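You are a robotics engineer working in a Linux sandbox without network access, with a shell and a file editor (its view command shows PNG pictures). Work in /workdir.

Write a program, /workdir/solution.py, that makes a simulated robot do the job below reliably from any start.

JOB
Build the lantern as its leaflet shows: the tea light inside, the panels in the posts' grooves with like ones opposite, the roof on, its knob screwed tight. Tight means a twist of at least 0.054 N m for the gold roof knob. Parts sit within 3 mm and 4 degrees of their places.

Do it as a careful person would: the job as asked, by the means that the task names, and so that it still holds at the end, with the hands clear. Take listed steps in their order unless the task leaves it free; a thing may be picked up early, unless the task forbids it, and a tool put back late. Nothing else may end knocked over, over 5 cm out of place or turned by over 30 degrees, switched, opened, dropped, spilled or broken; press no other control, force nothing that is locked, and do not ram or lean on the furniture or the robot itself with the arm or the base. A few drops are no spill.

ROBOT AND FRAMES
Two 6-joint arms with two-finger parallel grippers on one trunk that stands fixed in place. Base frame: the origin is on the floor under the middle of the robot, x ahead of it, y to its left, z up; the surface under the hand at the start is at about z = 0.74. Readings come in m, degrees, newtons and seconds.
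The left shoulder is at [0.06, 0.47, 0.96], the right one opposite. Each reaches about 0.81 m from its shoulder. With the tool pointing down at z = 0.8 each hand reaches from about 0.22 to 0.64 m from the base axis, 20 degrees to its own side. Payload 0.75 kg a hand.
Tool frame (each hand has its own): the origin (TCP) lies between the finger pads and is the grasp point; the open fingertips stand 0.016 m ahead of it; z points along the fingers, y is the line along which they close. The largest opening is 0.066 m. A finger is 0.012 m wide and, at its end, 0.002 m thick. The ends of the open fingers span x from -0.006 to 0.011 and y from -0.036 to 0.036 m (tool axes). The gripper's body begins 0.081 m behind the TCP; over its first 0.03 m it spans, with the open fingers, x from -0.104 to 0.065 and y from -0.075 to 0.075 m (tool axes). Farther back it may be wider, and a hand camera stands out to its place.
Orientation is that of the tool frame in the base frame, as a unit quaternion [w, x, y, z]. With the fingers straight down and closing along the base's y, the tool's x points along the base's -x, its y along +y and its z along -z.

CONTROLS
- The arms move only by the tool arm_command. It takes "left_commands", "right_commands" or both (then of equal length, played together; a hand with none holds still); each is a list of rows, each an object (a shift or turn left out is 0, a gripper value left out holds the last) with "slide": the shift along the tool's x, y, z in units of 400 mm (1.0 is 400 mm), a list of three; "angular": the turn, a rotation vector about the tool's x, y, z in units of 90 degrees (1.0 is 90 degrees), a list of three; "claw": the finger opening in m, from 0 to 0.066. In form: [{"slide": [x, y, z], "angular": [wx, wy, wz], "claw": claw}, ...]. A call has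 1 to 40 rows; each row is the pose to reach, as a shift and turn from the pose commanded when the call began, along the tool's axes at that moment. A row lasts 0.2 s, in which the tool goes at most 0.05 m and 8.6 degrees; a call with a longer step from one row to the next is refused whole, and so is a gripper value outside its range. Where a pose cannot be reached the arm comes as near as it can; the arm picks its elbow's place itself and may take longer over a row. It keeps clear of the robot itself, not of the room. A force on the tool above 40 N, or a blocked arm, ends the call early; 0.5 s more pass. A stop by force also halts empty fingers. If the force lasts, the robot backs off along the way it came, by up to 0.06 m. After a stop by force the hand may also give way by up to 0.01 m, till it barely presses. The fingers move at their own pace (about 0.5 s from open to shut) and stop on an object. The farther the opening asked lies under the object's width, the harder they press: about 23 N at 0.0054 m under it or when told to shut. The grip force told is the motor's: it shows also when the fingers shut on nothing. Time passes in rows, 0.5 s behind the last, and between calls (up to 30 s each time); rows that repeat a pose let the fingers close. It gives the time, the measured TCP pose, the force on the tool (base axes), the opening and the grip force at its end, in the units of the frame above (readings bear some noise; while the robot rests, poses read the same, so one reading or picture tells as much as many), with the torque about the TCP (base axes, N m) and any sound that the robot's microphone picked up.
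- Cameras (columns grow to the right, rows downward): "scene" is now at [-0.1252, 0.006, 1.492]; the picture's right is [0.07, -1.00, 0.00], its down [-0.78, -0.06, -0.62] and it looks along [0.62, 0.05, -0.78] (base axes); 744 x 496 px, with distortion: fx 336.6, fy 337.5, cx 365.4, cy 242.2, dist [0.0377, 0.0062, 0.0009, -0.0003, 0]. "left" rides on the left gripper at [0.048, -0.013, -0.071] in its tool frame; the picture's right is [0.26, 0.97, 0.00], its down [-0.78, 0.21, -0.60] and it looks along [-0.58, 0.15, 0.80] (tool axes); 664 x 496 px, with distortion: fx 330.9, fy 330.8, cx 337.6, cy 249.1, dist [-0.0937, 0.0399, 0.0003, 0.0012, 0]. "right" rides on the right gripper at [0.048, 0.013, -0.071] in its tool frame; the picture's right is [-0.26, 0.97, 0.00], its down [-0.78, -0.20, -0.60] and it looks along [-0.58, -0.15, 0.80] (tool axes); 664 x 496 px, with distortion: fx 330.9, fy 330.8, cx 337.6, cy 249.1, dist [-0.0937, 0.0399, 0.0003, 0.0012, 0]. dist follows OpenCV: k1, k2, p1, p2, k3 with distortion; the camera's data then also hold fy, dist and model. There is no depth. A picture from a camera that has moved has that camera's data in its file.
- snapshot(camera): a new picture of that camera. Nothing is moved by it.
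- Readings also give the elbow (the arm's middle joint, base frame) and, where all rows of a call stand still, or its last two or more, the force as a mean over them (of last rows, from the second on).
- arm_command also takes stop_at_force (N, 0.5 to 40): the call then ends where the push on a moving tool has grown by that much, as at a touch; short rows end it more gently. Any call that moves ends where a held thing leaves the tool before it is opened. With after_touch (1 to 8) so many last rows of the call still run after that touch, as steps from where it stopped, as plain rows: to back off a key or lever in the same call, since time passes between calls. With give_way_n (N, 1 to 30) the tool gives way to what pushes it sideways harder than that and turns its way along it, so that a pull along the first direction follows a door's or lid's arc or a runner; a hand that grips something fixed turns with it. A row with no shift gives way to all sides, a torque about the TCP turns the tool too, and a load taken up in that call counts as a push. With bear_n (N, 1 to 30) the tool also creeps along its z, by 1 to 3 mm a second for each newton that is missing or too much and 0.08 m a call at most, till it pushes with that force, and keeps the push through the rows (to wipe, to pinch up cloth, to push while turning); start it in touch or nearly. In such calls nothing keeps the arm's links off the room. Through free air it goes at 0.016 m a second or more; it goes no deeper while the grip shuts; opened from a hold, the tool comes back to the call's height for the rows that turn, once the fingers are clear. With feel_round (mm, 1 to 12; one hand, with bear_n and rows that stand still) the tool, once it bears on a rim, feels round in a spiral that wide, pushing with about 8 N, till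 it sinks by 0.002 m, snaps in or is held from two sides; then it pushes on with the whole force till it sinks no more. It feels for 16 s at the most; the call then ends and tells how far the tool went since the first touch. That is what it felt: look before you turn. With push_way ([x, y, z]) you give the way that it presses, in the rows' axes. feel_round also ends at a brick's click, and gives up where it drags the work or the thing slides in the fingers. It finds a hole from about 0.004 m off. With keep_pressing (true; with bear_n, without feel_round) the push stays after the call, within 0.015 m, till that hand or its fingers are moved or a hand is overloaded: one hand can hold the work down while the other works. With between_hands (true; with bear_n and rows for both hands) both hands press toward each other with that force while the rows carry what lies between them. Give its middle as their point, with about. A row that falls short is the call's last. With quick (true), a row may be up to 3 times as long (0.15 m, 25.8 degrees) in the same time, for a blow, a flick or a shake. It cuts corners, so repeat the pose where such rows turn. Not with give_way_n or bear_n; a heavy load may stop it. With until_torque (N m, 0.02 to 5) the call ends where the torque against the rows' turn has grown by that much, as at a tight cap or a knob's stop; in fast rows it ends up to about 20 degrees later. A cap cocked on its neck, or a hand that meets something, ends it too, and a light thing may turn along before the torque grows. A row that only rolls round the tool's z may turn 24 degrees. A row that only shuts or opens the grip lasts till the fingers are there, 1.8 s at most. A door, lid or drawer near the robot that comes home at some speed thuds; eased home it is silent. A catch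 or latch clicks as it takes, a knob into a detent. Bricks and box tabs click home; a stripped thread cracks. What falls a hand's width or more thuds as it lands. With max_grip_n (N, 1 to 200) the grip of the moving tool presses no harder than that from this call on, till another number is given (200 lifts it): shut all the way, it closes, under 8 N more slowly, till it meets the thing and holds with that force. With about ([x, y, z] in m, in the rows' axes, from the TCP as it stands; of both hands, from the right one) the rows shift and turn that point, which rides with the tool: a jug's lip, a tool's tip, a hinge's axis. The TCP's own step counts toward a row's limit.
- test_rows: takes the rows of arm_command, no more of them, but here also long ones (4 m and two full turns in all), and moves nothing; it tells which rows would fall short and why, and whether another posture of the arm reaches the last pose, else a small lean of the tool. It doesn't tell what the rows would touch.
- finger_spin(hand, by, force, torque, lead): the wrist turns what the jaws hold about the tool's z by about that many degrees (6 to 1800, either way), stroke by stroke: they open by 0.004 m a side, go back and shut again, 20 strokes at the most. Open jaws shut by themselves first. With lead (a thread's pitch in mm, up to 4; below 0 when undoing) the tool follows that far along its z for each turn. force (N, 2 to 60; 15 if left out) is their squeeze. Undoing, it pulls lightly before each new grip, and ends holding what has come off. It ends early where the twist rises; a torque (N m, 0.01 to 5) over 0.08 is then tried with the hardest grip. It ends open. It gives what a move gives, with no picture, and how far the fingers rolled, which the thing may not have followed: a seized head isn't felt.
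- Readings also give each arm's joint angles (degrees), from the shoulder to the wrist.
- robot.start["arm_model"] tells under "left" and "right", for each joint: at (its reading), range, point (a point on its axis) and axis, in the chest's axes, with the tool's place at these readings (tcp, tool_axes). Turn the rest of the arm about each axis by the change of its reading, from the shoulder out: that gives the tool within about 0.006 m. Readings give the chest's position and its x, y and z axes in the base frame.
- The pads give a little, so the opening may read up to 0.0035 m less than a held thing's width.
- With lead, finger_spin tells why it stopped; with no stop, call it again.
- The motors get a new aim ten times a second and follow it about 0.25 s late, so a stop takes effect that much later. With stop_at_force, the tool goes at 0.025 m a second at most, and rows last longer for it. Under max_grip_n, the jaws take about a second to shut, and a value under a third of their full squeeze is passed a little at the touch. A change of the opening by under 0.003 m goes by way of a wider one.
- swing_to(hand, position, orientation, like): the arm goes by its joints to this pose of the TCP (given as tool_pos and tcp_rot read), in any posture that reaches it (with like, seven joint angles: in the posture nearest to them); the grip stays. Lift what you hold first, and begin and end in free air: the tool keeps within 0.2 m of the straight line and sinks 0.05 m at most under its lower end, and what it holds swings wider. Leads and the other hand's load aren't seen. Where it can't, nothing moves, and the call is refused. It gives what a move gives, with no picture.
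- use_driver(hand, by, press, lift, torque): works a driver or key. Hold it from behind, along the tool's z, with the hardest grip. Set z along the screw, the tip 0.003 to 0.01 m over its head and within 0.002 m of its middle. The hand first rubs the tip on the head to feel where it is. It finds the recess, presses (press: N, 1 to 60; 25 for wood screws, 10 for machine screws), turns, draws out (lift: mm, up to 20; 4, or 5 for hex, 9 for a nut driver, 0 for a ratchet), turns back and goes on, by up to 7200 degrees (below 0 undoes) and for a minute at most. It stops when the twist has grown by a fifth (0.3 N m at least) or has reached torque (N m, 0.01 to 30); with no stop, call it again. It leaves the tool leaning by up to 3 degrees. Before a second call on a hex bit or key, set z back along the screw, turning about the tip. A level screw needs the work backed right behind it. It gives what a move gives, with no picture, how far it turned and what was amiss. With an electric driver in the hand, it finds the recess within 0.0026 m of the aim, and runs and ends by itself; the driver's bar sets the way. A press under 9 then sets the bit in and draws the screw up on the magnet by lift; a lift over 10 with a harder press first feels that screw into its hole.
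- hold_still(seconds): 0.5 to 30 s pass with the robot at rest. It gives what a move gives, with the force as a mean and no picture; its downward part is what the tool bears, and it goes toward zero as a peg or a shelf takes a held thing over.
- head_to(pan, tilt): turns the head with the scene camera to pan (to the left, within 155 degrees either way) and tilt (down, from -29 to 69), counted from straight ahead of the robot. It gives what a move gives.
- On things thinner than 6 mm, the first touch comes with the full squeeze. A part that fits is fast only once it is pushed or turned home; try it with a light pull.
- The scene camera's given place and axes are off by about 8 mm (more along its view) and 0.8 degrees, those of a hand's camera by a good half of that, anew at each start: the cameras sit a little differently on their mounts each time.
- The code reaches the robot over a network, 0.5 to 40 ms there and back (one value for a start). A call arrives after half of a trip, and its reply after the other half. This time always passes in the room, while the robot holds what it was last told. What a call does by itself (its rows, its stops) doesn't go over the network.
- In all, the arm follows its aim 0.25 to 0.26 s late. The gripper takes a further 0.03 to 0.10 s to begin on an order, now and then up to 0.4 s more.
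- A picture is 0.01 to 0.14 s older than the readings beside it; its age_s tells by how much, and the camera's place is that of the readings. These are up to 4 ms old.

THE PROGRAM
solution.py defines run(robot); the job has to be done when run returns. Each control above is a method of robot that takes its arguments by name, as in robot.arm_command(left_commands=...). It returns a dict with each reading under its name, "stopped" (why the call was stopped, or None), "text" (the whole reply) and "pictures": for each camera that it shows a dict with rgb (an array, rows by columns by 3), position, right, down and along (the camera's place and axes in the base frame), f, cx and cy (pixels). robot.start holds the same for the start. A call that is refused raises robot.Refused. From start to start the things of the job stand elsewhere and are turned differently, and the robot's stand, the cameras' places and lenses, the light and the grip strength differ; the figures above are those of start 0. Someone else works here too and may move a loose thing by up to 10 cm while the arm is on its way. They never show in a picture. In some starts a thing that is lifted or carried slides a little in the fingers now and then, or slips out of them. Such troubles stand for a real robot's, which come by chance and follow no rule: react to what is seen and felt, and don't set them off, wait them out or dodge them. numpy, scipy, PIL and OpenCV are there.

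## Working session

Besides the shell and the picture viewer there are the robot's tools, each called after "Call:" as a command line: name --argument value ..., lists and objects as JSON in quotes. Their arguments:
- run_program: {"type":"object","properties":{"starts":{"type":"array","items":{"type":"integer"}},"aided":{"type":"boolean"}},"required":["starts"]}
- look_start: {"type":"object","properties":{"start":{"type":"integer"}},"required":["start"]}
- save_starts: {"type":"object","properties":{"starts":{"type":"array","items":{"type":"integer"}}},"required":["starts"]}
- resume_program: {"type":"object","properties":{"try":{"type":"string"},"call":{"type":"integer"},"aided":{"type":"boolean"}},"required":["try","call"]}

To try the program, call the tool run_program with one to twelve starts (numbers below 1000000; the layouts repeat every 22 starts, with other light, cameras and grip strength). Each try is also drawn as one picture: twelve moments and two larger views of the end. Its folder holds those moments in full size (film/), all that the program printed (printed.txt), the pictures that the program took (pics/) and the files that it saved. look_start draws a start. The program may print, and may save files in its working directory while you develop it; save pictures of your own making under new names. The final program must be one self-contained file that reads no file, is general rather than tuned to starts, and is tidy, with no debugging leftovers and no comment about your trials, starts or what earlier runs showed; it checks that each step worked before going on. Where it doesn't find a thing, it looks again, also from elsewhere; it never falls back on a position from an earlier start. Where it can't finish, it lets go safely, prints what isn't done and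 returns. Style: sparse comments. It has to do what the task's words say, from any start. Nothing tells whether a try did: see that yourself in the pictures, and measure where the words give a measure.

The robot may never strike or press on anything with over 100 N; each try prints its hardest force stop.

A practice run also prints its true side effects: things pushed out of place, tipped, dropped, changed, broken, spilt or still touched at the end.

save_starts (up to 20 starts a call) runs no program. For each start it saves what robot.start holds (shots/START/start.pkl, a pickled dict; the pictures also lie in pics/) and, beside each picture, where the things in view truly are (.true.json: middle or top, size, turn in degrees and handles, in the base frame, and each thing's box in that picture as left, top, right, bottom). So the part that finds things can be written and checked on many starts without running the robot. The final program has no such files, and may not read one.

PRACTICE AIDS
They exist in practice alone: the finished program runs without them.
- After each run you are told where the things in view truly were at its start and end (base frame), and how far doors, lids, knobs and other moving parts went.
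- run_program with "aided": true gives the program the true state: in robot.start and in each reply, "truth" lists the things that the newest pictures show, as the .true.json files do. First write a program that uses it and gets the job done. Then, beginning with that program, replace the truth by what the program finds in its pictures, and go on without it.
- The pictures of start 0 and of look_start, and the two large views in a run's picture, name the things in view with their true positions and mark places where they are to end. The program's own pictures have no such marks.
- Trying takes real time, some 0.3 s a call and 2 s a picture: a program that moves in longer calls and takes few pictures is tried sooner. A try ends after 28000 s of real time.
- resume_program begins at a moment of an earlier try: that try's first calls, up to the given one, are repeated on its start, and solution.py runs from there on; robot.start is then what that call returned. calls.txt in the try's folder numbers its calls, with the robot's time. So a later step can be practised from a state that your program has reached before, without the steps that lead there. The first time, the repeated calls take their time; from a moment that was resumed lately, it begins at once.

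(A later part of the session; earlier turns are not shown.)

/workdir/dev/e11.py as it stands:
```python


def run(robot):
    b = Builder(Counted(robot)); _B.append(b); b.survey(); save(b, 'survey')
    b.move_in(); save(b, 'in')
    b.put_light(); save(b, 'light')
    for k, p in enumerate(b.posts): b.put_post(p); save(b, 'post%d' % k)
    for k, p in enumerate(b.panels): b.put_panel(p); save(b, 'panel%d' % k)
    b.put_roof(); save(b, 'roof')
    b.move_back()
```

```bash
cd /workdir/dev; ls -la; wc -l p[0-9]*.py dbg.py e11.py; cat mk.sh
```

```text
total 6180
drwxr-xr-x 2 agent agent    4096 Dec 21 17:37 .
drwxr-xr-x 7 agent agent    4096 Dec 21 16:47 ..
-rw-r--r-- 1 agent agent    1371 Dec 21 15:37 a1.py
-rw-r--r-- 1 agent agent    1766 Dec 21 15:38 a2.py
-rw-r--r-- 1 agent agent    1787 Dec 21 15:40 a3.py
-rw-r--r-- 1 agent agent     575 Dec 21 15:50 a4.py
-rw-r--r-- 1 agent agent   83561 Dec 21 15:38 cal.pkl
-rw-r--r-- 1 agent agent    3643 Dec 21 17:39 dbg.py
-rw-r--r-- 1 agent agent    1732 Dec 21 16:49 dims.py
-rw-r--r-- 1 agent agent    1103 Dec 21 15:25 e1.py
-rw-r--r-- 1 agent agent     718 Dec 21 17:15 e10.py
-rw-r--r-- 1 agent agent     363 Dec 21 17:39 e11.py
-rw-r--r-- 1 agent agent    1871 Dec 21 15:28 e2.py
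-rw-r--r-- 1 agent agent    1048 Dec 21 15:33 e3.py
-rw-r--r-- 1 agent agent    1113 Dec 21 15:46 e4.py
-rw-r--r-- 1 agent agent    2251 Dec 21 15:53 e5.py
-rw-r--r-- 1 agent agent    1233 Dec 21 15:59 e6.py
-rw-r--r-- 1 agent agent    3363 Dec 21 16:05 e7.py
-rw-r--r-- 1 agent agent    2445 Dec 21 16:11 e8.py
-rw-r--r-- 1 agent agent    4015 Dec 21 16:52 e9.py
-rw-r--r-- 1 agent agent    2360 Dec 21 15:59 ex.py
-rw-r--r-- 1 agent agent    4583 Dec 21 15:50 exlib.py
-rw-r--r-- 1 agent agent      51 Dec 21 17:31 fake.py
-rw-r--r-- 1 agent agent 3030427 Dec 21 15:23 grid0.png
-rw-r--r-- 1 agent agent 2984662 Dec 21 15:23 grid1.png
-rw-r--r-- 1 agent agent    1219 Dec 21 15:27 k0.py
-rw-r--r-- 1 agent agent    3443 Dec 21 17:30 ld.py
-rw-r--r-- 1 agent agent     647 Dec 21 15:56 m1.py
-rwxr-xr-x 1 agent agent      73 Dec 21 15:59 mk.sh
-rw-r--r-- 1 agent agent     884 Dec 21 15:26 mont.py
-rw-r--r-- 1 agent agent   19096 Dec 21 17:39 p1_core.py
-rw-r--r-- 1 agent agent   13709 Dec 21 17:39 p2_parts.py
-rw-r--r-- 1 agent agent    9973 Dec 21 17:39 p3_plan.py
-rw-r--r-- 1 agent agent    3473 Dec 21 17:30 p4_rig.py
-rw-r--r-- 1 agent agent    5429 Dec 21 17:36 p5_find.py
-rw-r--r-- 1 agent agent   15218 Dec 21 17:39 p6_build.py
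-rw-r--r-- 1 agent agent     971 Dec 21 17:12 pl.py
-rw-r--r-- 1 agent agent     680 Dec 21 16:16 sh.py
-rw-r--r-- 1 agent agent     757 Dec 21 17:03 t.py
-rw-r--r-- 1 agent agent    1097 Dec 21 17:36 t_find.py
-rw-r--r-- 1 agent agent    1615 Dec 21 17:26 t_plan.py
-rw-r--r-- 1 agent agent    1398 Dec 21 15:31 v0.py
-rw-r--r-- 1 agent agent    3497 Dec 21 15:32 v1.py
-rw-r--r-- 1 agent agent    2742 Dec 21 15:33 v2.py
  437 p1_core.py
  240 p2_parts.py
  204 p3_plan.py
   81 p4_rig.py
  113 p5_find.py
  299 p6_build.py
   60 dbg.py
   10 e11.py
 1444 total
#!/bin/bash
cd /workdir/dev; cat p[0-9]*.py dbg.py "$@" > ../solution.py
```

```bash
cd /workdir/dev; cat p1_core.py
```

```text
"""Builds the lantern kit. Poses are 4x4 matrices in the frame of the project board's top face."""
import itertools
import math

import cv2
import numpy as np
from scipy.spatial import ConvexHull, cKDTree
from scipy.spatial.transform import Rotation

TABLE_HEIGHT = 0.74
BOARD = np.array([0.33, 0.72, 0.012])
GRID = 0.0254
BASE_SIDE, BASE_TOP = 0.116, 0.018
NEST = np.array([0.04, 0.0, 0.0])
UP = np.array([0.0, 0.0, 1.0])
# log(red / green) and log(blue / green) under neutral light, and how far shading spreads them
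HUES = {"blue": (-0.31, 0.30, 0.13), "green": (-0.47, -0.11, 0.16), "wood": (0.15, -0.24, 0.11),
        "gold": (0.16, -0.53, 0.15), "white": (0.0, -0.03, 0.08), "red": (0.8, -0.05, 0.3)}


class Trouble(Exception):
    """A step did not work out."""


class OutOfReach(Trouble):
    """No grip of this arm serves."""


# ---------------------------------------------------------------- geometry

def pose(p=(0, 0, 0), R=None):
    T = np.eye(4)
    T[:3, 3] = p
    if R is not None:
        T[:3, :3] = R
    return T


def spin(v):
    return Rotation.from_rotvec(v).as_matrix()


def turn_of(R):
    return Rotation.from_matrix(R).as_rotvec()


def about(axis, degrees):
    """Rotation matrices about a coordinate axis, for one angle or an array of them."""
    a = np.radians(degrees)
    R = np.zeros(np.shape(a) + (3, 3))
    i, j = (axis + 1) % 3, (axis + 2) % 3
    R[..., axis, axis] = 1
    R[..., i, i] = R[..., j, j] = np.cos(a)
    R[..., j, i] = np.sin(a)
    R[..., i, j] = -np.sin(a)
    return R


def inv(T):
    return np.linalg.inv(T)


def twist(v):
    return pose(v[3:], spin(v[:3]))


def gap(A, B):
    """The turn and shift, in the common frame's axes, that take pose A to pose B."""
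    return np.concatenate([turn_of(B[..., :3, :3] @ np.swapaxes(A[..., :3, :3], -1, -2)),
                           B[..., :3, 3] - A[..., :3, 3]], -1)


def nudged(T, v):
    return pose(T[:3, 3] + v[3:], spin(v[:3]) @ T[:3, :3])


def shifted(T, d):
    return pose(T[:3, 3] + d, T[:3, :3])


def moved(T, points):
    return np.asarray(points) @ T[:3, :3].T + T[:3, 3]


def unit(v):
    return v / np.maximum(np.linalg.norm(v, axis=-1, keepdims=True), 1e-12)


def upright(p, yaw=0.0):
    return pose(p, about(2, yaw))


def yaw_of(T):
    return math.degrees(math.atan2(T[1, 0] - T[0, 1], T[0, 0] + T[1, 1]))


def tilt_of(T):
    return math.degrees(math.acos(np.clip(T[2, 2], -1, 1)))


def wrap(a, period=360.0):
    return (a + period / 2) % period - period / 2


def hand_axes(yaw, lean=0.0, roll=0.0):
    """Fingers down, camera on the side opposite to yaw; lean swings them toward yaw, roll sideways."""
    return about(2, yaw) @ about(0, roll) @ about(1, 180.0 - lean)


# ---------------------------------------------------------------- cameras

class Picture:
    def __init__(self, data, T=None):
        self.rgb = np.ascontiguousarray(data["rgb"][..., :3])
        self.K = np.array([[data["f"], 0, data["cx"]], [0, data.get("fy", data["f"]), data["cy"]], [0, 0, 1.0]])
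        self.dist = np.array(data.get("dist", np.zeros(5)), float)
        u, _, vt = np.linalg.svd(np.array([data["right"], data["down"], data["along"]], float).T)
        self.told = pose(data["position"], u @ vt)
        self.T = self.told if T is None else T
        self.soft = cv2.GaussianBlur(self.rgb.astype(np.float32), (0, 0), 0.7)
        r, g, b = np.moveaxis(np.log(self.soft + 6), -1, 0)
        self.hue = np.dstack([r - g, b - g])
        board = (b - r > 0.2) & (b - g > 0.06) & (g > 3.9)
        if board.sum() > 1500:
            self.hue += np.float32(HUES["blue"][:2]) - np.median(self.hue[board], 0)
        dark = (self.soft.max(2) < 74) & (np.abs(self.hue).max(2) < 0.17)
        dark = cv2.morphologyEx(dark.astype(np.uint8), cv2.MORPH_OPEN, np.ones((5, 5), np.uint8))
        self.robot = cv2.dilate(dark, np.ones((5, 5), np.uint8)) > 0

    def project(self, points):
        X = (np.asarray(points) - self.T[:3, 3]) @ self.T[:3, :3]
        x, y = np.moveaxis(X[..., :2] / np.maximum(X[..., 2:], 1e-4), -1, 0)
        k1, k2, p1, p2 = self.dist[:4]
        r2 = np.minimum(x * x + y * y, 4.0)
        k = 1 + k1 * r2 + k2 * r2 * r2
        return np.stack([self.K[0, 0] * (x * k + 2 * p1 * x * y + p2 * (r2 + 2 * x * x)) + self.K[0, 2],
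                         self.K[1, 1] * (y * k + 2 * p2 * x * y + p1 * (r2 + 2 * y * y)) + self.K[1, 2]], -1)

    def rays(self, uv):
        """Directions in the camera's own axes."""
        uv = np.asarray(uv, float).reshape(-1, 1, 2)
        n = cv2.undistortPointsIter(uv, self.K, self.dist, None, None, (3, 12, 1e-7)).reshape(-1, 2)
        return np.c_[n, np.ones(len(n))]

    def on_level(self, uv, z):
        d = self.rays(uv) @ self.T[:3, :3].T
        return self.T[:3, 3] + d * ((z - self.T[2, 3]) / np.minimum(d[:, 2:], -1e-3))

    def inside(self, uv, margin=0):
        h, w = self.rgb.shape[:2]
        return (uv[..., 0] >= margin) & (uv[..., 0] <= w - 1 - margin) & \
               (uv[..., 1] >= margin) & (uv[..., 1] <= h - 1 - margin)

    def blue(self):
        r, b = np.moveaxis(self.hue, -1, 0)
        return (b - r > 0.3) & (b > 0.13) & (self.soft[..., 2] > 30)

    def green(self):
        r, b = np.moveaxis(self.hue, -1, 0)
        return (r < -0.24) & (b < -0.03) & (self.soft[..., 1] > 22)


def likeness(hue, like):
    """How nearly these hues are of the given kind, from 0 to 1."""
    like = np.asarray(like)
    return 1 / (1 + (((hue - like[..., :2]) ** 2).sum(-1) / like[..., 2] ** 2 / 2) ** 2)


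def sample(image, uv):
    uv = uv.astype(np.float32)
    return cv2.remap(image, uv[..., 0], uv[..., 1], cv2.INTER_LINEAR, borderMode=cv2.BORDER_REPLICATE)


def pixels(mask, step=1):
    v, u = np.nonzero(mask[::step, ::step])
    return np.c_[u, v] * float(step)


def grid_marks(pic):
    """Points on the board's printed lines, with the lines' normals in the picture."""
    m = cv2.morphologyEx(pic.blue().astype(np.uint8), cv2.MORPH_CLOSE, np.ones((5, 5), np.uint8))
    m = cv2.erode(m, np.ones((7, 7), np.uint8), borderValue=0) > 0
    g = cv2.GaussianBlur(np.log(pic.rgb[..., :2].astype(np.float32).sum(2) + 10), (0, 0), 1.2)
    gy, gx = np.gradient(g)
    gxy, gxx = np.gradient(gx)
    gyy = np.gradient(gy, axis=0)
    jxx, jyy, jxy = (cv2.GaussianBlur(v * m, (0, 0), 3.0) for v in (gx * gx, gy * gy, gx * gy))
    angle = 0.5 * np.arctan2(2 * jxy[m], (jxx - jyy)[m])
    straight = np.hypot(2 * jxy[m], (jxx - jyy)[m]) > 0.55 * (jxx + jyy)[m]
    n = np.c_[np.cos(angle), np.sin(angle)]
    bend = gxx[m] * n[:, 0] ** 2 + 2 * gxy[m] * n[:, 0] * n[:, 1] + gyy[m] * n[:, 1] ** 2
    off = n * (-(gx[m] * n[:, 0] + gy[m] * n[:, 1]) / np.minimum(bend, -1e-6))[:, None]
    ok = straight & (bend < -0.007) & (np.abs(off).max(1, initial=0) < 0.55)
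    return (pixels(m) + off)[ok], n[ok]


def locate_by_grid(pic, sure):
    """The camera's pose from the board's grid, in the cell nearest to pic.T, and its information matrix."""
    uv, n = grid_marks(pic)
    if len(uv) < 150:
        return None
    ray, beside = pic.rays(uv), pic.rays(uv + n)
    plane = unit(np.cross(ray, pic.rays(uv + n[:, ::-1] * [-1, 1])))
    R, t = pic.T[:3, :3], pic.T[:3, 3]
    keep = unit(ray @ R.T)[:, 2] < -0.25
    ray, beside, plane = ray[keep], beside[keep], plane[keep]
    for scale in (0.12, 0.08, 0.05, 0.03, 0.02, 0.02, None)[6 if sure else 0:]:
        M = plane @ R.T
        along = np.abs(M[:, :2]).argmin(1)
        r = M[np.arange(len(M)), along]
        if scale:
            J = np.cross(M, np.eye(3)[along])
            Jw = J.T / (1 + (r / scale) ** 2) ** 2
            R = spin(-np.linalg.solve(Jw @ J + 0.05 * np.eye(3), Jw @ r)) @ R
    keep = np.abs(r) < 0.1
    ray, beside, k = ray[keep], beside[keep], 1 - along[keep]
    if len(k) < 120:
        return None
    i = np.arange(len(k))

    def level(rays):
        d = rays @ R.T
        return d[:, :2] / -d[:, 2:]

    far = np.linalg.norm(level(ray) - 0.6 * np.median(level(ray), 0), axis=1)
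    rank = far.argsort().argsort() / len(far)
    heights = t[2] + np.arange(-1, 1.01, 0.025) * (0.008 if sure else 0.04)
    waves = np.exp(2j * np.pi / GRID * np.outer(heights, level(ray)[i, k]) - (far / np.quantile(far, 0.45)) ** 2)
    waves = np.c_[waves[:, k == 0].sum(1), waves[:, k == 1].sum(1)]
    best = np.abs(waves).sum(1).argmax()
    t = np.r_[-np.angle(waves[best]) / 2 / np.pi * GRID, heights[best]]
    for share, scale in ((.25, 4), (.25, 2), (.4, 2), (.6, 2), (.8, 1.5), (1, 1.5), (1, 1), (1, .6), (1, .5), (1, .5)):
        d, u = ray @ R.T, level(ray)[i, k]
        per_metre = 1 / (t[2] * np.abs(level(beside)[i, k] - u))
        r = wrap(t[k] + t[2] * u, GRID) * per_metre
        slope = np.c_[np.eye(2)[k], u]
        J = np.c_[np.cross(d, slope) * (t[2] / -d[:, 2:]), slope] * per_metre[:, None]
        Jw = J.T * (rank <= share) / (1 + (r / scale) ** 2) ** 2
        step = -np.linalg.solve(Jw @ J + np.diag([1e3] * 3 + [1e4] * 3), Jw @ r)
        R, t = spin(step[:3]) @ R, t + step[3:]
    good = np.abs(r) < 1
    if good.mean() < 0.8 or min((good & (k == 0)).sum(), (good & (k == 1)).sum()) < 30:
        return None
    t[:2] = pic.T[:2, 3] + wrap(t[:2] - pic.T[:2, 3], GRID)
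    return pose(t, R), Jw @ J


def settle_cell(pic):
    """Shifts pic.T by whole grid cells until the board's outline and the green base lie where they belong."""
    blue, green = pic.on_level(pixels(pic.blue(), 3), 0)[:, :2], pixels(pic.green(), 3)
    if len(green) < 100:
        return False
    green = pic.on_level(green, BASE_TOP)[:, :2]
    cells = np.array(list(itertools.product(range(-2, 3), repeat=2))) * GRID

    def on_base(xy):
        return (np.abs(xy - NEST[:2]).max(1) < BASE_SIDE / 2).sum()

    scores = np.array([on_base(green + c) - on_base(blue + c)
                       - (np.abs(blue + c) > BOARD[:2] / 2 + 0.003).any(1).sum() for c in cells])
    pic.T = shifted(pic.T, np.r_[cells[scores.argmax()], 0])
    return scores.max() > 100


# ---------------------------------------------------------------- arms

UPPER_ARM, FOREARM, HAND = np.array([0.05955, 0, 0.3]), 0.3, 0.19974
LIMITS = np.array([[-170, 170], [-100, 68], [10, 172], [-170, 170], [-100, 121], [-171, 171]], float)
SAG = np.array([0, 0.186, 0.073, 0.45, 0.1, 0])
BAND = np.array([0.19, 0.7, 0.45, 0.25, 0.28, 0.33])
BAND_PER_LOAD = np.array([0, 0.065, 0, 0, 0, 0])
# base turn and shift, joint offsets, camera mount turn and shift, flex of shoulder and elbow, the board's last slide
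CAL_SPREAD = np.r_[[0.015] * 6, 1.5, 1.0, 1.0, 3.0, 2.0, 3.0, [0.007] * 3, [0.004] * 3, 0.05, 0.15, 0.02, 0.01, 0.01]


class Arm:
    def __init__(self, name, start):
        self.name = name
        self.sign = -1.0 if name == "left" else 1.0
        model, chest = start["arm_model"][name], np.array(start["chest position"])
        self.shoulder = chest + model["point"][1]
        tool = pose(chest + model["tcp"], np.array(model["tool_axes"]).T)
        mount = inv(tool) @ Picture(start["pictures"][name]).told
        self.told_mount = pose(mount[:3, 3], Rotation.from_matrix(mount[:3, :3]).as_matrix())
        self.told_stand = np.eye(4)
        self.cal = np.zeros(len(CAL_SPREAD))
        self.sights = []
        self.read(start)
        self.aim = self.q - self.sag(self.q)
        self.way = np.zeros(6)
        self.trim = np.zeros((3, 6))

    def chain(self, q):
        """Elbow, wrist, tool pose and joint axes as the motors tell them, in the robot's frame."""
        s = self.sign
        R0 = about(2, s * q[..., 0])
        R1 = R0 @ about(1, q[..., 1])
        R2 = R1 @ about(1, q[..., 2])
        R3 = R2 @ about(2, s * q[..., 3])
        R = R3 @ about(1, q[..., 4]) @ about(2, s * q[..., 5])
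        elbow = self.shoulder + R1 @ UPPER_ARM
        wrist = elbow + R2[..., 2] * FOREARM
        T = np.zeros(q.shape[:-1] + (4, 4))
        T[..., :3, :3], T[..., :3, 3], T[..., 3, 3] = R, wrist + R[..., 2] * HAND, 1
        return elbow, wrist, T, (s * R0[..., 2], R0[..., 1], R0[..., 1], s * R2[..., 2], R3[..., 1], s * R[..., 2])

    def loads(self, q):
        elbow, wrist, T, axes = self.chain(q)
        hand = 0.9 * 0.095 * T[..., :3, 2]
        fore = hand + (0.9 + 0.75 * 0.55) * (wrist - elbow)
        whole = fore + (0.9 + 0.75 + 0.8 * 0.68) * (elbow - self.shoulder)
        return np.stack([(a * np.cross(m, -9.81 * UP)).sum(-1)
                         for a, m in zip(axes, (whole, whole, fore, hand, hand, hand))], -1)

    def sag(self, q):
        return SAG * self.loads(q)

    def band(self, q):
        return BAND + BAND_PER_LOAD * np.abs(self.loads(q))

    def read(self, reply):
        """Takes over the readings; the tool's pose sharpens the rounded joint angles."""
        told = np.array(reply[self.name + "_joint angles"], float)[[0, 1, 3, 4, 5, 6]]
        w, x, y, z = reply[self.name + "_tcp_rot"]
        T = pose(reply[self.name + "_tool_pos"], Rotation.from_quat([x, y, z, w]).as_matrix())
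        near = self.chain(told + np.vstack([np.zeros(6), 0.01 * np.eye(6)]))[2]
        weight = 1 / np.array([6e-4] * 3 + [5e-5] * 3)
        J = (gap(near[0], near[1:]) / 0.01 * weight).T
        self.q = told + np.linalg.solve(J.T @ J + np.eye(6) / 0.03 ** 2, J.T @ (gap(near[0], T) * weight))
        self.width = reply[self.name + "_gripper_width"]
        self.force = np.array(reply[self.name + "_ft_force"], float)
        self.torque = np.array(reply[self.name + "_ft_torque"], float)

    def stand(self, cal=None):
        cal = self.cal if cal is None else cal
        return self.told_stand @ pose(self.shoulder) @ twist(cal[:6]) @ pose(-self.shoulder)

    def mount(self, cal=None):
        return self.told_mount @ twist((self.cal if cal is None else cal)[12:18])

    def slack(self, q, cal):
        return cal[6:12] + np.r_[0, cal[18:20], 0, 0, 0] * (self.loads(q) - [0, 7, 3.7, 0, 0, 0])

    def tool(self, q=None, cal=None):
        """Where the tool truly is at these readings."""
        q, cal = self.q if q is None else q, self.cal if cal is None else cal
        return self.stand(cal) @ self.chain(q + self.slack(q, cal))[2]

    def camera(self, q=None):
        return self.tool(q) @ self.mount()

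    def solve(self, T):
        """Readings that put the tool at these poses, and by how many degrees they keep within the limits."""
        T = inv(self.stand()) @ T
        w = T[..., :3, 3] - T[..., :3, 2] * HAND - self.shoulder
        upper, crook = np.linalg.norm(UPPER_ARM), math.atan2(UPPER_ARM[0], UPPER_ARM[2])
        cos = ((w * w).sum(-1) - upper ** 2 - FOREARM ** 2) / (2 * upper * FOREARM)
        bend = np.arccos(np.clip(cos, -1, 0.985))
        waist = np.degrees(np.arctan2(w[..., 1], w[..., 0]))
        lift = np.degrees(np.arctan2(np.hypot(w[..., 0], w[..., 1]), w[..., 2]) - crook
                          - np.arctan2(FOREARM * np.sin(bend), upper + FOREARM * np.cos(bend)))
        elbow = np.degrees(bend + crook)
        M = np.swapaxes(about(2, waist) @ about(1, lift + elbow), -1, -2) @ T[..., :3, :3]
        q = np.stack([self.sign * waist, lift, elbow, self.sign * np.degrees(np.arctan2(M[..., 1, 2], M[..., 0, 2])),
                      np.degrees(np.arccos(np.clip(M[..., 2, 2], -1, 1))),
                      self.sign * np.degrees(np.arctan2(M[..., 2, 1], -M[..., 2, 0]))], -1)
        q = q - self.slack(q - self.cal[6:12], self.cal)
        q[..., 5] = wrap(q[..., 5])
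        room = np.minimum(q - LIMITS[:, 0], LIMITS[:, 1] - q).min(-1)
        return q, np.minimum(np.minimum(room, q[..., 4] - 12), 300 * (0.985 - cos))

    def learn(self, T, information):
        """Refits the arm's errors to all camera poses seen so far, trusting the newest most."""
        self.sights = self.sights[:8] + self.sights[8:][-40:] + [(self.q, T, np.linalg.inv(information) * 4, False)]
        q, seen, spread, earlier = (np.array(v) for v in zip(*self.sights))
        floor = np.tile([0.0015] * 3 + [0.0005] * 3, (len(q), 1))
        floor[-1] /= 12
        white = np.linalg.inv(np.linalg.cholesky(spread + floor[:, :, None] ** 2 * np.eye(6)))

        def misfit(cal):
            now = np.where(earlier[:, None, None], twist(np.r_[0, 0, cal[20:23], 0]) @ seen, seen)
            return (white @ gap(self.tool(q, cal) @ self.mount(cal), now)[..., None]).ravel()

        for _ in range(3 if (~earlier).sum() < 6 else 1):
            r = misfit(self.cal)
            J = np.array([misfit(self.cal + d) - r for d in np.diag(CAL_SPREAD * 1e-3)]).T * 1e3
            self.cal = self.cal - CAL_SPREAD * np.linalg.solve(J.T @ J + np.eye(len(CAL_SPREAD)),
                                                               J.T @ r + self.cal / CAL_SPREAD)

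    def rebase(self, M):
        """Carries the calibration over to a board that has moved by M."""
        last = twist(np.r_[0, 0, self.cal[20:23], 0])
        self.sights = [(q, inv(M) @ (last @ T if earlier else T), spread, True) for q, T, spread, earlier in self.sights]
        self.told_stand = inv(M) @ self.told_stand
        self.cal[20:23] = 0

    def aims_for(self, path, start=None):
        """Motor aims that make the soft, sticky joints follow this path of readings."""
        anchor, aims = self.q if start is None else start, []
        lead = self.aim - anchor + self.sag(anchor)
        for q, sag, band in zip(path, self.sag(path), self.band(path)):
            going = np.abs(q - anchor) > 0.04
            way = np.where(going, np.sign(q - anchor), self.way)
            usual = way * band + self.trim[way.astype(int), range(6)]
            keeps = (way == self.way) & (np.abs(lead - usual) < 0.35 * band)
            lead = np.where(going & ~keeps, usual, lead)
            anchor, self.way = np.where(going, q, anchor), way
            aims.append(q - sag + lead)
        return np.array(aims)

    def adapt(self, start):
        """Learns from a free move how far each joint trails its aim."""
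        going = (self.q - start) * self.way > 0.8
        excess = self.aim - self.q + self.sag(self.q) - self.way * self.band(self.q)
        index = self.way.astype(int), range(6)
        self.trim[index] += 0.2 * going * np.clip(excess - self.trim[index], -0.6, 0.6)

    def rows(self, aims, claw=None):
        T = inv(self.chain(self.aim)[2]) @ self.chain(np.asarray(aims))[2]
        rows = [{"slide": (t[:3, 3] / 0.4).tolist(), "angular": (turn_of(t[:3, :3]) / (math.pi / 2)).tolist()} for t in T]
        return rows if claw is None else [dict(row, claw=float(claw)) for row in rows]

    def spaced(self, aims):
        """The same aims with more put in wherever a step is too long for one row."""
        out, last = [], self.aim
        for aim in aims:
            n = 1
            while True:
                part = last + np.outer(np.arange(n + 1) / n, aim - last)
                T = self.chain(part)[2]
                step = gap(T[:-1], T[1:])
                if np.linalg.norm(step[:, 3:], axis=1).max() < 0.048 and np.linalg.norm(step[:, :3], axis=1).max() < 0.145:
                    break
                n += 1
            out.extend(part[1:])
            last = aim
        return np.array(out)
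```

```bash
cd /workdir/dev; cat p2_parts.py
```

```text
# ---------------------------------------------------------------- parts

def box(size, centre=(0, 0, 0)):
    return np.array(list(itertools.product((-0.5, 0.5), repeat=3))) * size + centre


def ring(sides, width, z, centre=(0, 0)):
    """A regular polygon of this width across its flats."""
    a = (np.arange(sides) + 0.5) * 2 * math.pi / sides
    return np.c_[np.c_[np.cos(a), np.sin(a)] * width / 2 / math.cos(math.pi / sides) + centre, np.full(sides, z)]


def stack(sides, *levels):
    return np.vstack([ring(sides, *level) for level in levels])


def closed(line):
    return np.vstack([line, line[:1]])


class Shape:
    """Convex solids and the rims of hollows in them (in mm), with points along all their edges."""

    def __init__(self, solids, rims=(), step=1.5):
        self.planes, edges = [], []
        for corners, colour in solids:
            hull = ConvexHull(corners)
            normal = hull.equations[:, :3]
            self.planes.append(np.unique(hull.equations.round(5) + 0.0, axis=0) * [1, 1, 1, 1e-3])
            for i, k in np.argwhere(hull.neighbors > np.arange(len(normal))[:, None]):
                j = hull.neighbors[i, k]
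                if normal[i] @ normal[j] < 0.9999:
                    a, b = corners[np.delete(hull.simplices[i], k)]
                    if np.cross(normal[i], normal[j]) @ (b - a) < 0:
                        a, b = b, a
                    edges.append((a, b, normal[i], normal[j], HUES[colour]))
        for line, normal, colour in rims:
            edges += [(b, a, normal, normal, HUES[colour]) for a, b in zip(np.array(line), np.array(line)[1:])]
        rows = []
        for a, b, *rest in edges:
            length = np.linalg.norm(b - a)
            n = max(1, round(length / step))
            rows += [((a + (b - a) * (k + 0.5) / n) / 1e3, (b - a) / length, length / n / 1e3, *rest) for k in range(n)]
        # seen from outside, the first face lies to the left of the tangent
        self.points, self.tangents, self.spacing, self.first, self.second, self.hues = map(np.array, zip(*rows))
        self.solids = [corners / 1e3 for corners, _ in solids]
        self.corners = np.vstack(self.solids)
        self.bounds = [(np.ptp(c, axis=0) / 2e3, (c.max(0) + c.min(0)) / 2e3) for c, _ in solids]
        self.middle = (self.corners.max(0) + self.corners.min(0)) / 2
        self.radius = np.linalg.norm(self.corners - self.middle, axis=1).max()

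    def hides(self, T, points, eye, grown=-0.0002):
        """Which of these points the shape, at pose T, hides from the eye."""
        back = inv(T)
        p = moved(back, points)
        way = moved(back, eye) - p
        near = np.linalg.norm(np.cross(self.middle - p, unit(way)), axis=1) < self.radius + abs(grown)
        hidden = np.zeros(len(p), bool)
        for planes in self.planes if near.any() else ():
            out, rate = p[near] @ planes[:, :3].T + planes[:, 3] - grown, way[near] @ planes[:, :3].T
            t = -out / np.where(np.abs(rate) < 1e-9, 1e-9, rate)
            hidden[near] |= np.where(rate <= -1e-9, t, 0).max(1, initial=0) < np.where(rate > -1e-9, t, 1).min(1, initial=1)
        return hidden

    def distance(self, T, points):
        """A close lower bound on how far these points are from the shape at pose T."""
        p = moved(inv(T), points)
        least = np.full(p.shape[:-1], np.inf)
        for planes, (half, centre) in zip(self.planes, self.bounds):
            out = np.abs(p - centre) - half
            d = np.sqrt((np.maximum(out, 0) ** 2).sum(-1)) + np.minimum(out.max(-1), 0)
            near = d < 0.04
            d[near] = np.maximum(d[near], (p[near] @ planes[:, :3].T + planes[:, 3]).max(-1, initial=-1))
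            least = np.minimum(least, d)
        return least


def block(x, y, z, colour="wood"):
    return np.array(list(itertools.product(x, y, z)), float), colour


def post_shape():
    """Grooves face -x and -y; the origin is under the tenon."""
    rims = []
    for turn in (np.eye(3), about(2, 90)):
        for line, normal in (([(-8, 1.7, 110), (-8, 1.7, 14)], (-1, 0, 0)), ([(-8, -1.7, 14), (-8, -1.7, 110)], (-1, 0, 0)),
                             ([(-8, -2.3, 113), (-3, -2.3, 113), (-3, 2.3, 113), (-8, 2.3, 113)], UP)):
            rims.append((np.array(line) @ turn.T, turn @ normal, "wood"))
    return Shape([(stack(4, (16, 13), (16, 113)), "wood"), (stack(4, (7.6, 0), (10, 1.2), (10, 20)), "wood")], rims, 1.2)


def panel_shape(colour):
    """The plate's normal is x; its lower corners taper."""
    outline = ((35.5, 0), (38.5, 6), (38.5, 96))
    return Shape([(np.array([(x, s * y, z) for x in (-1.5, 1.5) for s in (-1, 1) for y, z in outline]), colour)])


CORNERS = [np.array(c) for c in ((1, 1), (-1, 1), (-1, -1), (1, -1))]
POST, PANELS = post_shape(), {colour: panel_shape(colour) for colour in ("white", "red")}
BASE = Shape([(stack(4, (116, 0), (116, 18)), "green")],
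             [(closed(ring(4, 10.5, 18, 42 * c)), UP, "green") for c in CORNERS] + [(closed(ring(24, 39.6, 18)), UP, "green")], 2.5)
LIGHT = Shape([(stack(24, (37.8, 0), (37.8, 19.2)), "white"), (stack(12, (5, 18), (9, 25.7), (1, 38)), "gold")])
ROOF = Shape([(stack(4, (113.8, 0), (113.8, 10)), "green"), (stack(4, (113.8, 10), (28, 34)), "green"),
              (stack(4, (29.8, 32), (29.8, 50.5)), "white"), (stack(12, (5.5, 48), (5.5, 58.5)), "gold")], step=3)
KNOB = Shape([(stack(24, (17.8, 0), (17.8, 14)), "gold"),
              (stack(24, (24.8, 11.8), (24.8, 22), (16, 28), (4, 30.3)), "gold")], step=1)
RACK_SEATS = [(-0.09, -0.145 - 0.05 * k, 0.001) for k in range(4)]
STAND_SEATS = [(0.1, -0.15, 0), (0.1, 0.15, 0), (0.06, -0.27, 0), (0.06, 0.27, 0)]
PLATE, PLATE_TOP = (Shape([block((-165, 165), (-360, 360), (-depth, 0), "blue")], step=6) for depth in (12, 0.1))
HOLDERS = [Shape([block((-105, -75), (-315, -125), (0, 14))], step=4),
           Shape([block((-26.5, 106.5), (-66.5, 66.5), (0, 8))], step=50)] + \
          [Shape([block((1e3 * x - 10, 1e3 * x + 10), (1e3 * y - 30, 1e3 * y + 30), (0, 16))], step=4) for x, y, _ in STAND_SEATS]
TABLE = Shape([block((-1500, 1500), (-1500, 1500), (-50, -12))], step=1000)
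# what stands behind and beside the board's own place, and the robot's stand in the robot's frame
SURROUNDINGS = Shape([block((200, 900), (-300, 1200), (-12, 270)), block((100, 300), (378, 520), (-12, 66)),
                      block((-300, 300), (465, 1200), (-12, -4))], step=1000)
ROBOT_STAND = Shape([block((-400, 185), (-800, 800), (0, 865)), block((-40, 150), (-560, -380), (0, 1000)),
                     block((-40, 150), (380, 560), (0, 1000))], step=1000)
HAND_BULK = Shape([block((-30, 30), (-60, 60), (-70, 16)), block((-114, 65), (-78, 78), (-138, -70)),
                   block((-40, 40), (-40, 40), (-240, -138))], step=1000)
LINK_BULK = Shape([block((-45, 45), (-45, 45), (-45, 320))], step=1000)


# ---------------------------------------------------------------- finding a shape's pose from its edges

class Edges:
    """The edge points of a shape that a picture should show, and the colour steps found across each."""

    def __init__(self, shape, T, pic, others):
        eye, R = pic.T[:3, 3], T[:3, :3]
        view = unit(moved(inv(T), eye) - shape.points)
        a, b = (view * shape.first).sum(1), (view * shape.second).sum(1)
        bend = (shape.first * shape.second).sum(1)
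        rim, outline = bend > 0.99995, (a > 0) != (b > 0)
        i = np.nonzero(outline | (np.minimum(a, b) > 0.12) & (rim | (bend < 0.7)))[0]
        points = moved(T, shape.points[i])
        self.expected = len(i)
        shown = ((points - eye) @ pic.T[:3, 2] > 0.02) & pic.inside(pic.project(points), 4)
        for other, at in [(shape, T), *others]:
            shown[shown] = ~other.hides(at, points[shown], eye, -0.0002 if at is T else 0.0004)
        i, self.points = i[shown], points[shown]
        self.pic, self.rim, self.outline, self.hues = pic, rim[i], outline[i], shape.hues[i]
        self.uv = pic.project(self.points)
        along = (pic.project(self.points + shape.tangents[i] @ R.T * 1e-4) - self.uv) * 1e4
        self.weight = np.minimum(1, np.linalg.norm(along, axis=1) * shape.spacing[i] / 2.5)
        self.out = unit(along)[:, ::-1] * [-1, 1] * np.where(a[i] > 0, 1, -1)[:, None]
        m, n = cKDTree(self.uv).query_pairs(3.5, output_type="ndarray").T
        across = np.abs(((self.uv[m] - self.uv[n]) * self.out[m]).sum(1))
        blend = (np.abs((self.out[m] * self.out[n]).sum(1)) > 0.95) & (across > 0.4) & (across < 2.6) \
            & (self.outline[m] != self.outline[n])
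        blend = np.r_[m[blend], n[blend]]
        self.weight[blend] *= 0.5 * self.outline[blend]
        self.shift = np.stack([((pic.project(self.points + d) - self.uv) * self.out).sum(1) * 1e4 for d in 1e-4 * np.eye(3)], 1)

    def search(self, span):
        """Keeps the offsets (pixels) and strengths of the best steps within this span."""
        d = np.arange(-span - 4, span + 4.1, 0.5)
        uv = self.uv[:, None] + d[:, None] * self.out[:, None]
        side = self.out[:, None, ::-1] * [-1.2, 1.2]
        before, on, after = (sample(self.pic.soft, uv + k * side) for k in (-1, 0, 1))
        colour = (before + on + after) / 3
        step = np.zeros_like(colour)
        step[:, 1:-1] = colour[:, 2:] - colour[:, :-2]
        size = np.sqrt((step ** 2).sum(2) + 4 * ((step - step.mean(2, keepdims=True)) ** 2).sum(2))
        straight = (step ** 2).sum(2) / ((step ** 2).sum(2) + (((after - before) / 2.4) ** 2).sum(2) + 1)
        like = likeness(sample(self.pic.hue, uv), self.hues[:, None])
        inner, outer = np.roll(like, 5, 1), np.roll(like, -5, 1)
        kind = np.where(self.outline[:, None], 1 - 0.6 * outer,
                        np.where(self.rim[:, None], np.where(step.sum(2) < 0, 1, 1 - outer), 0.7 * outer))
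        blocked = (sample(self.pic.robot.view(np.uint8), uv) > 0) | ~self.pic.inside(uv, 2)
        lower, upper = np.roll(size, 1, 1), np.roll(size, -1, 1)
        peak = (size > lower) & (size >= upper) & (np.abs(d) <= span) & ~blocked
        strength = peak * np.tanh(size / (colour.mean(2) + 25) / 0.13) * straight ** 2 * (0.05 + 0.95 * inner) * kind
        offset = d + 0.25 * (upper - lower) / np.maximum(2 * size - lower - upper, 1e-6)
        best = np.argsort(-strength, 1)[:, :5]
        self.offsets, self.strengths = np.take_along_axis(offset, best, 1), np.take_along_axis(strength, best, 1)
        self.open = ~blocked[:, len(d) // 2]


class Fit:
    """The pose of a shape that best explains some pictures, given a guess and its spread.

    The spread's columns are the turns and shifts, in the shape's own axes, that are to be expected."""

    def __init__(self, shape, guess, spread, pics, others=()):
        self.T, self.support, self.seen, self.score = guess, 0.0, 0.0, 0.0
        self.spread = self.given = spread
        n, rng = spread.shape[1], np.random.default_rng(0)
        x, wide = np.zeros(n), 1.0
        for stage in range(4):
            views = [e for e in (Edges(shape, self.T, pic, others) for pic in pics) if len(e.uv)]
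            if not views:
                return
            R = self.T[:3, :3]
            J = np.vstack([np.c_[np.cross(e.points - self.T[:3, 3], e.shift) @ R, e.shift @ R] for e in views]) @ spread
            reach = np.quantile(np.linalg.norm(J, axis=1), 0.8) * wide
            for e in views:
                e.search(int(np.clip(3 * reach + 3, 4, 60)))
            offsets, strengths, weight, free = (np.concatenate([getattr(e, k) for e in views])
                                                for k in ("offsets", "strengths", "weight", "open"))
            move = np.zeros(n)
            while reach > 0.7:
                move = self.best_draw(J, offsets, strengths * weight[:, None], x, move + wide * rng.normal(size=(700, n)),
                                      max(1.0, reach / 3))
                wide, reach = wide * 0.55, reach * 0.55
                if stage < 2 and reach > 2 and np.abs(J @ move).max() > 12:
                    break
            for blur in (1.3, 1.0, 0.8, 0.8):
                miss = offsets - (J @ move)[:, None]
                share = strengths * np.exp(-0.5 * (miss / blur) ** 2)
                share *= weight[:, None] / (share.sum(1, keepdims=True) + 0.15)
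                information = (J.T * share.sum(1)) @ J + np.eye(n)
                move = move + np.linalg.solve(information, J.T @ (share * miss).sum(1) - x - move)
            x = x + move
            self.T = guess @ twist(spread @ x)
            if stage and reach <= 0.7 and np.abs(J @ move).max() < 1:
                break
        match = np.minimum(1, 2 * (strengths * np.exp(-0.5 * (offsets - (J @ move)[:, None]) ** 2)).max(1))
        self.seen = (weight * free).sum()
        self.score = (weight * match).sum()
        self.support = self.score / max(self.seen, 8)
        self.spread = spread @ np.linalg.cholesky(np.linalg.inv(information))
        self.views = views

    @staticmethod
    def best_draw(J, offsets, strengths, x, draws, blur):
        d = np.arange(-130, 131) / 2
        table = (strengths[..., None] * np.exp(-0.5 * ((offsets[..., None] - d) / blur) ** 2)).max(1)
        draws[0] = draws.mean(0)
        where = np.clip(2 * J @ draws.T + 130.5, 0, 260).astype(int)
        return draws[(np.take_along_axis(table, where, 1).sum(0) - 0.5 * ((x + draws) ** 2).sum(1)).argmax()]


def play(turn=(0, 0, 0), shift=(0, 0, 0), pivot=(0, 0, 0)):
    """A spread: turns (degrees) about a pivot and shifts (mm) along the shape's axes."""
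    spread = np.diag(np.r_[np.radians(turn), np.array(shift) / 1e3])
    spread[3:, :3] = np.cross(pivot, spread[:3, :3].T).T
    return spread[:, spread.any(0)]
```

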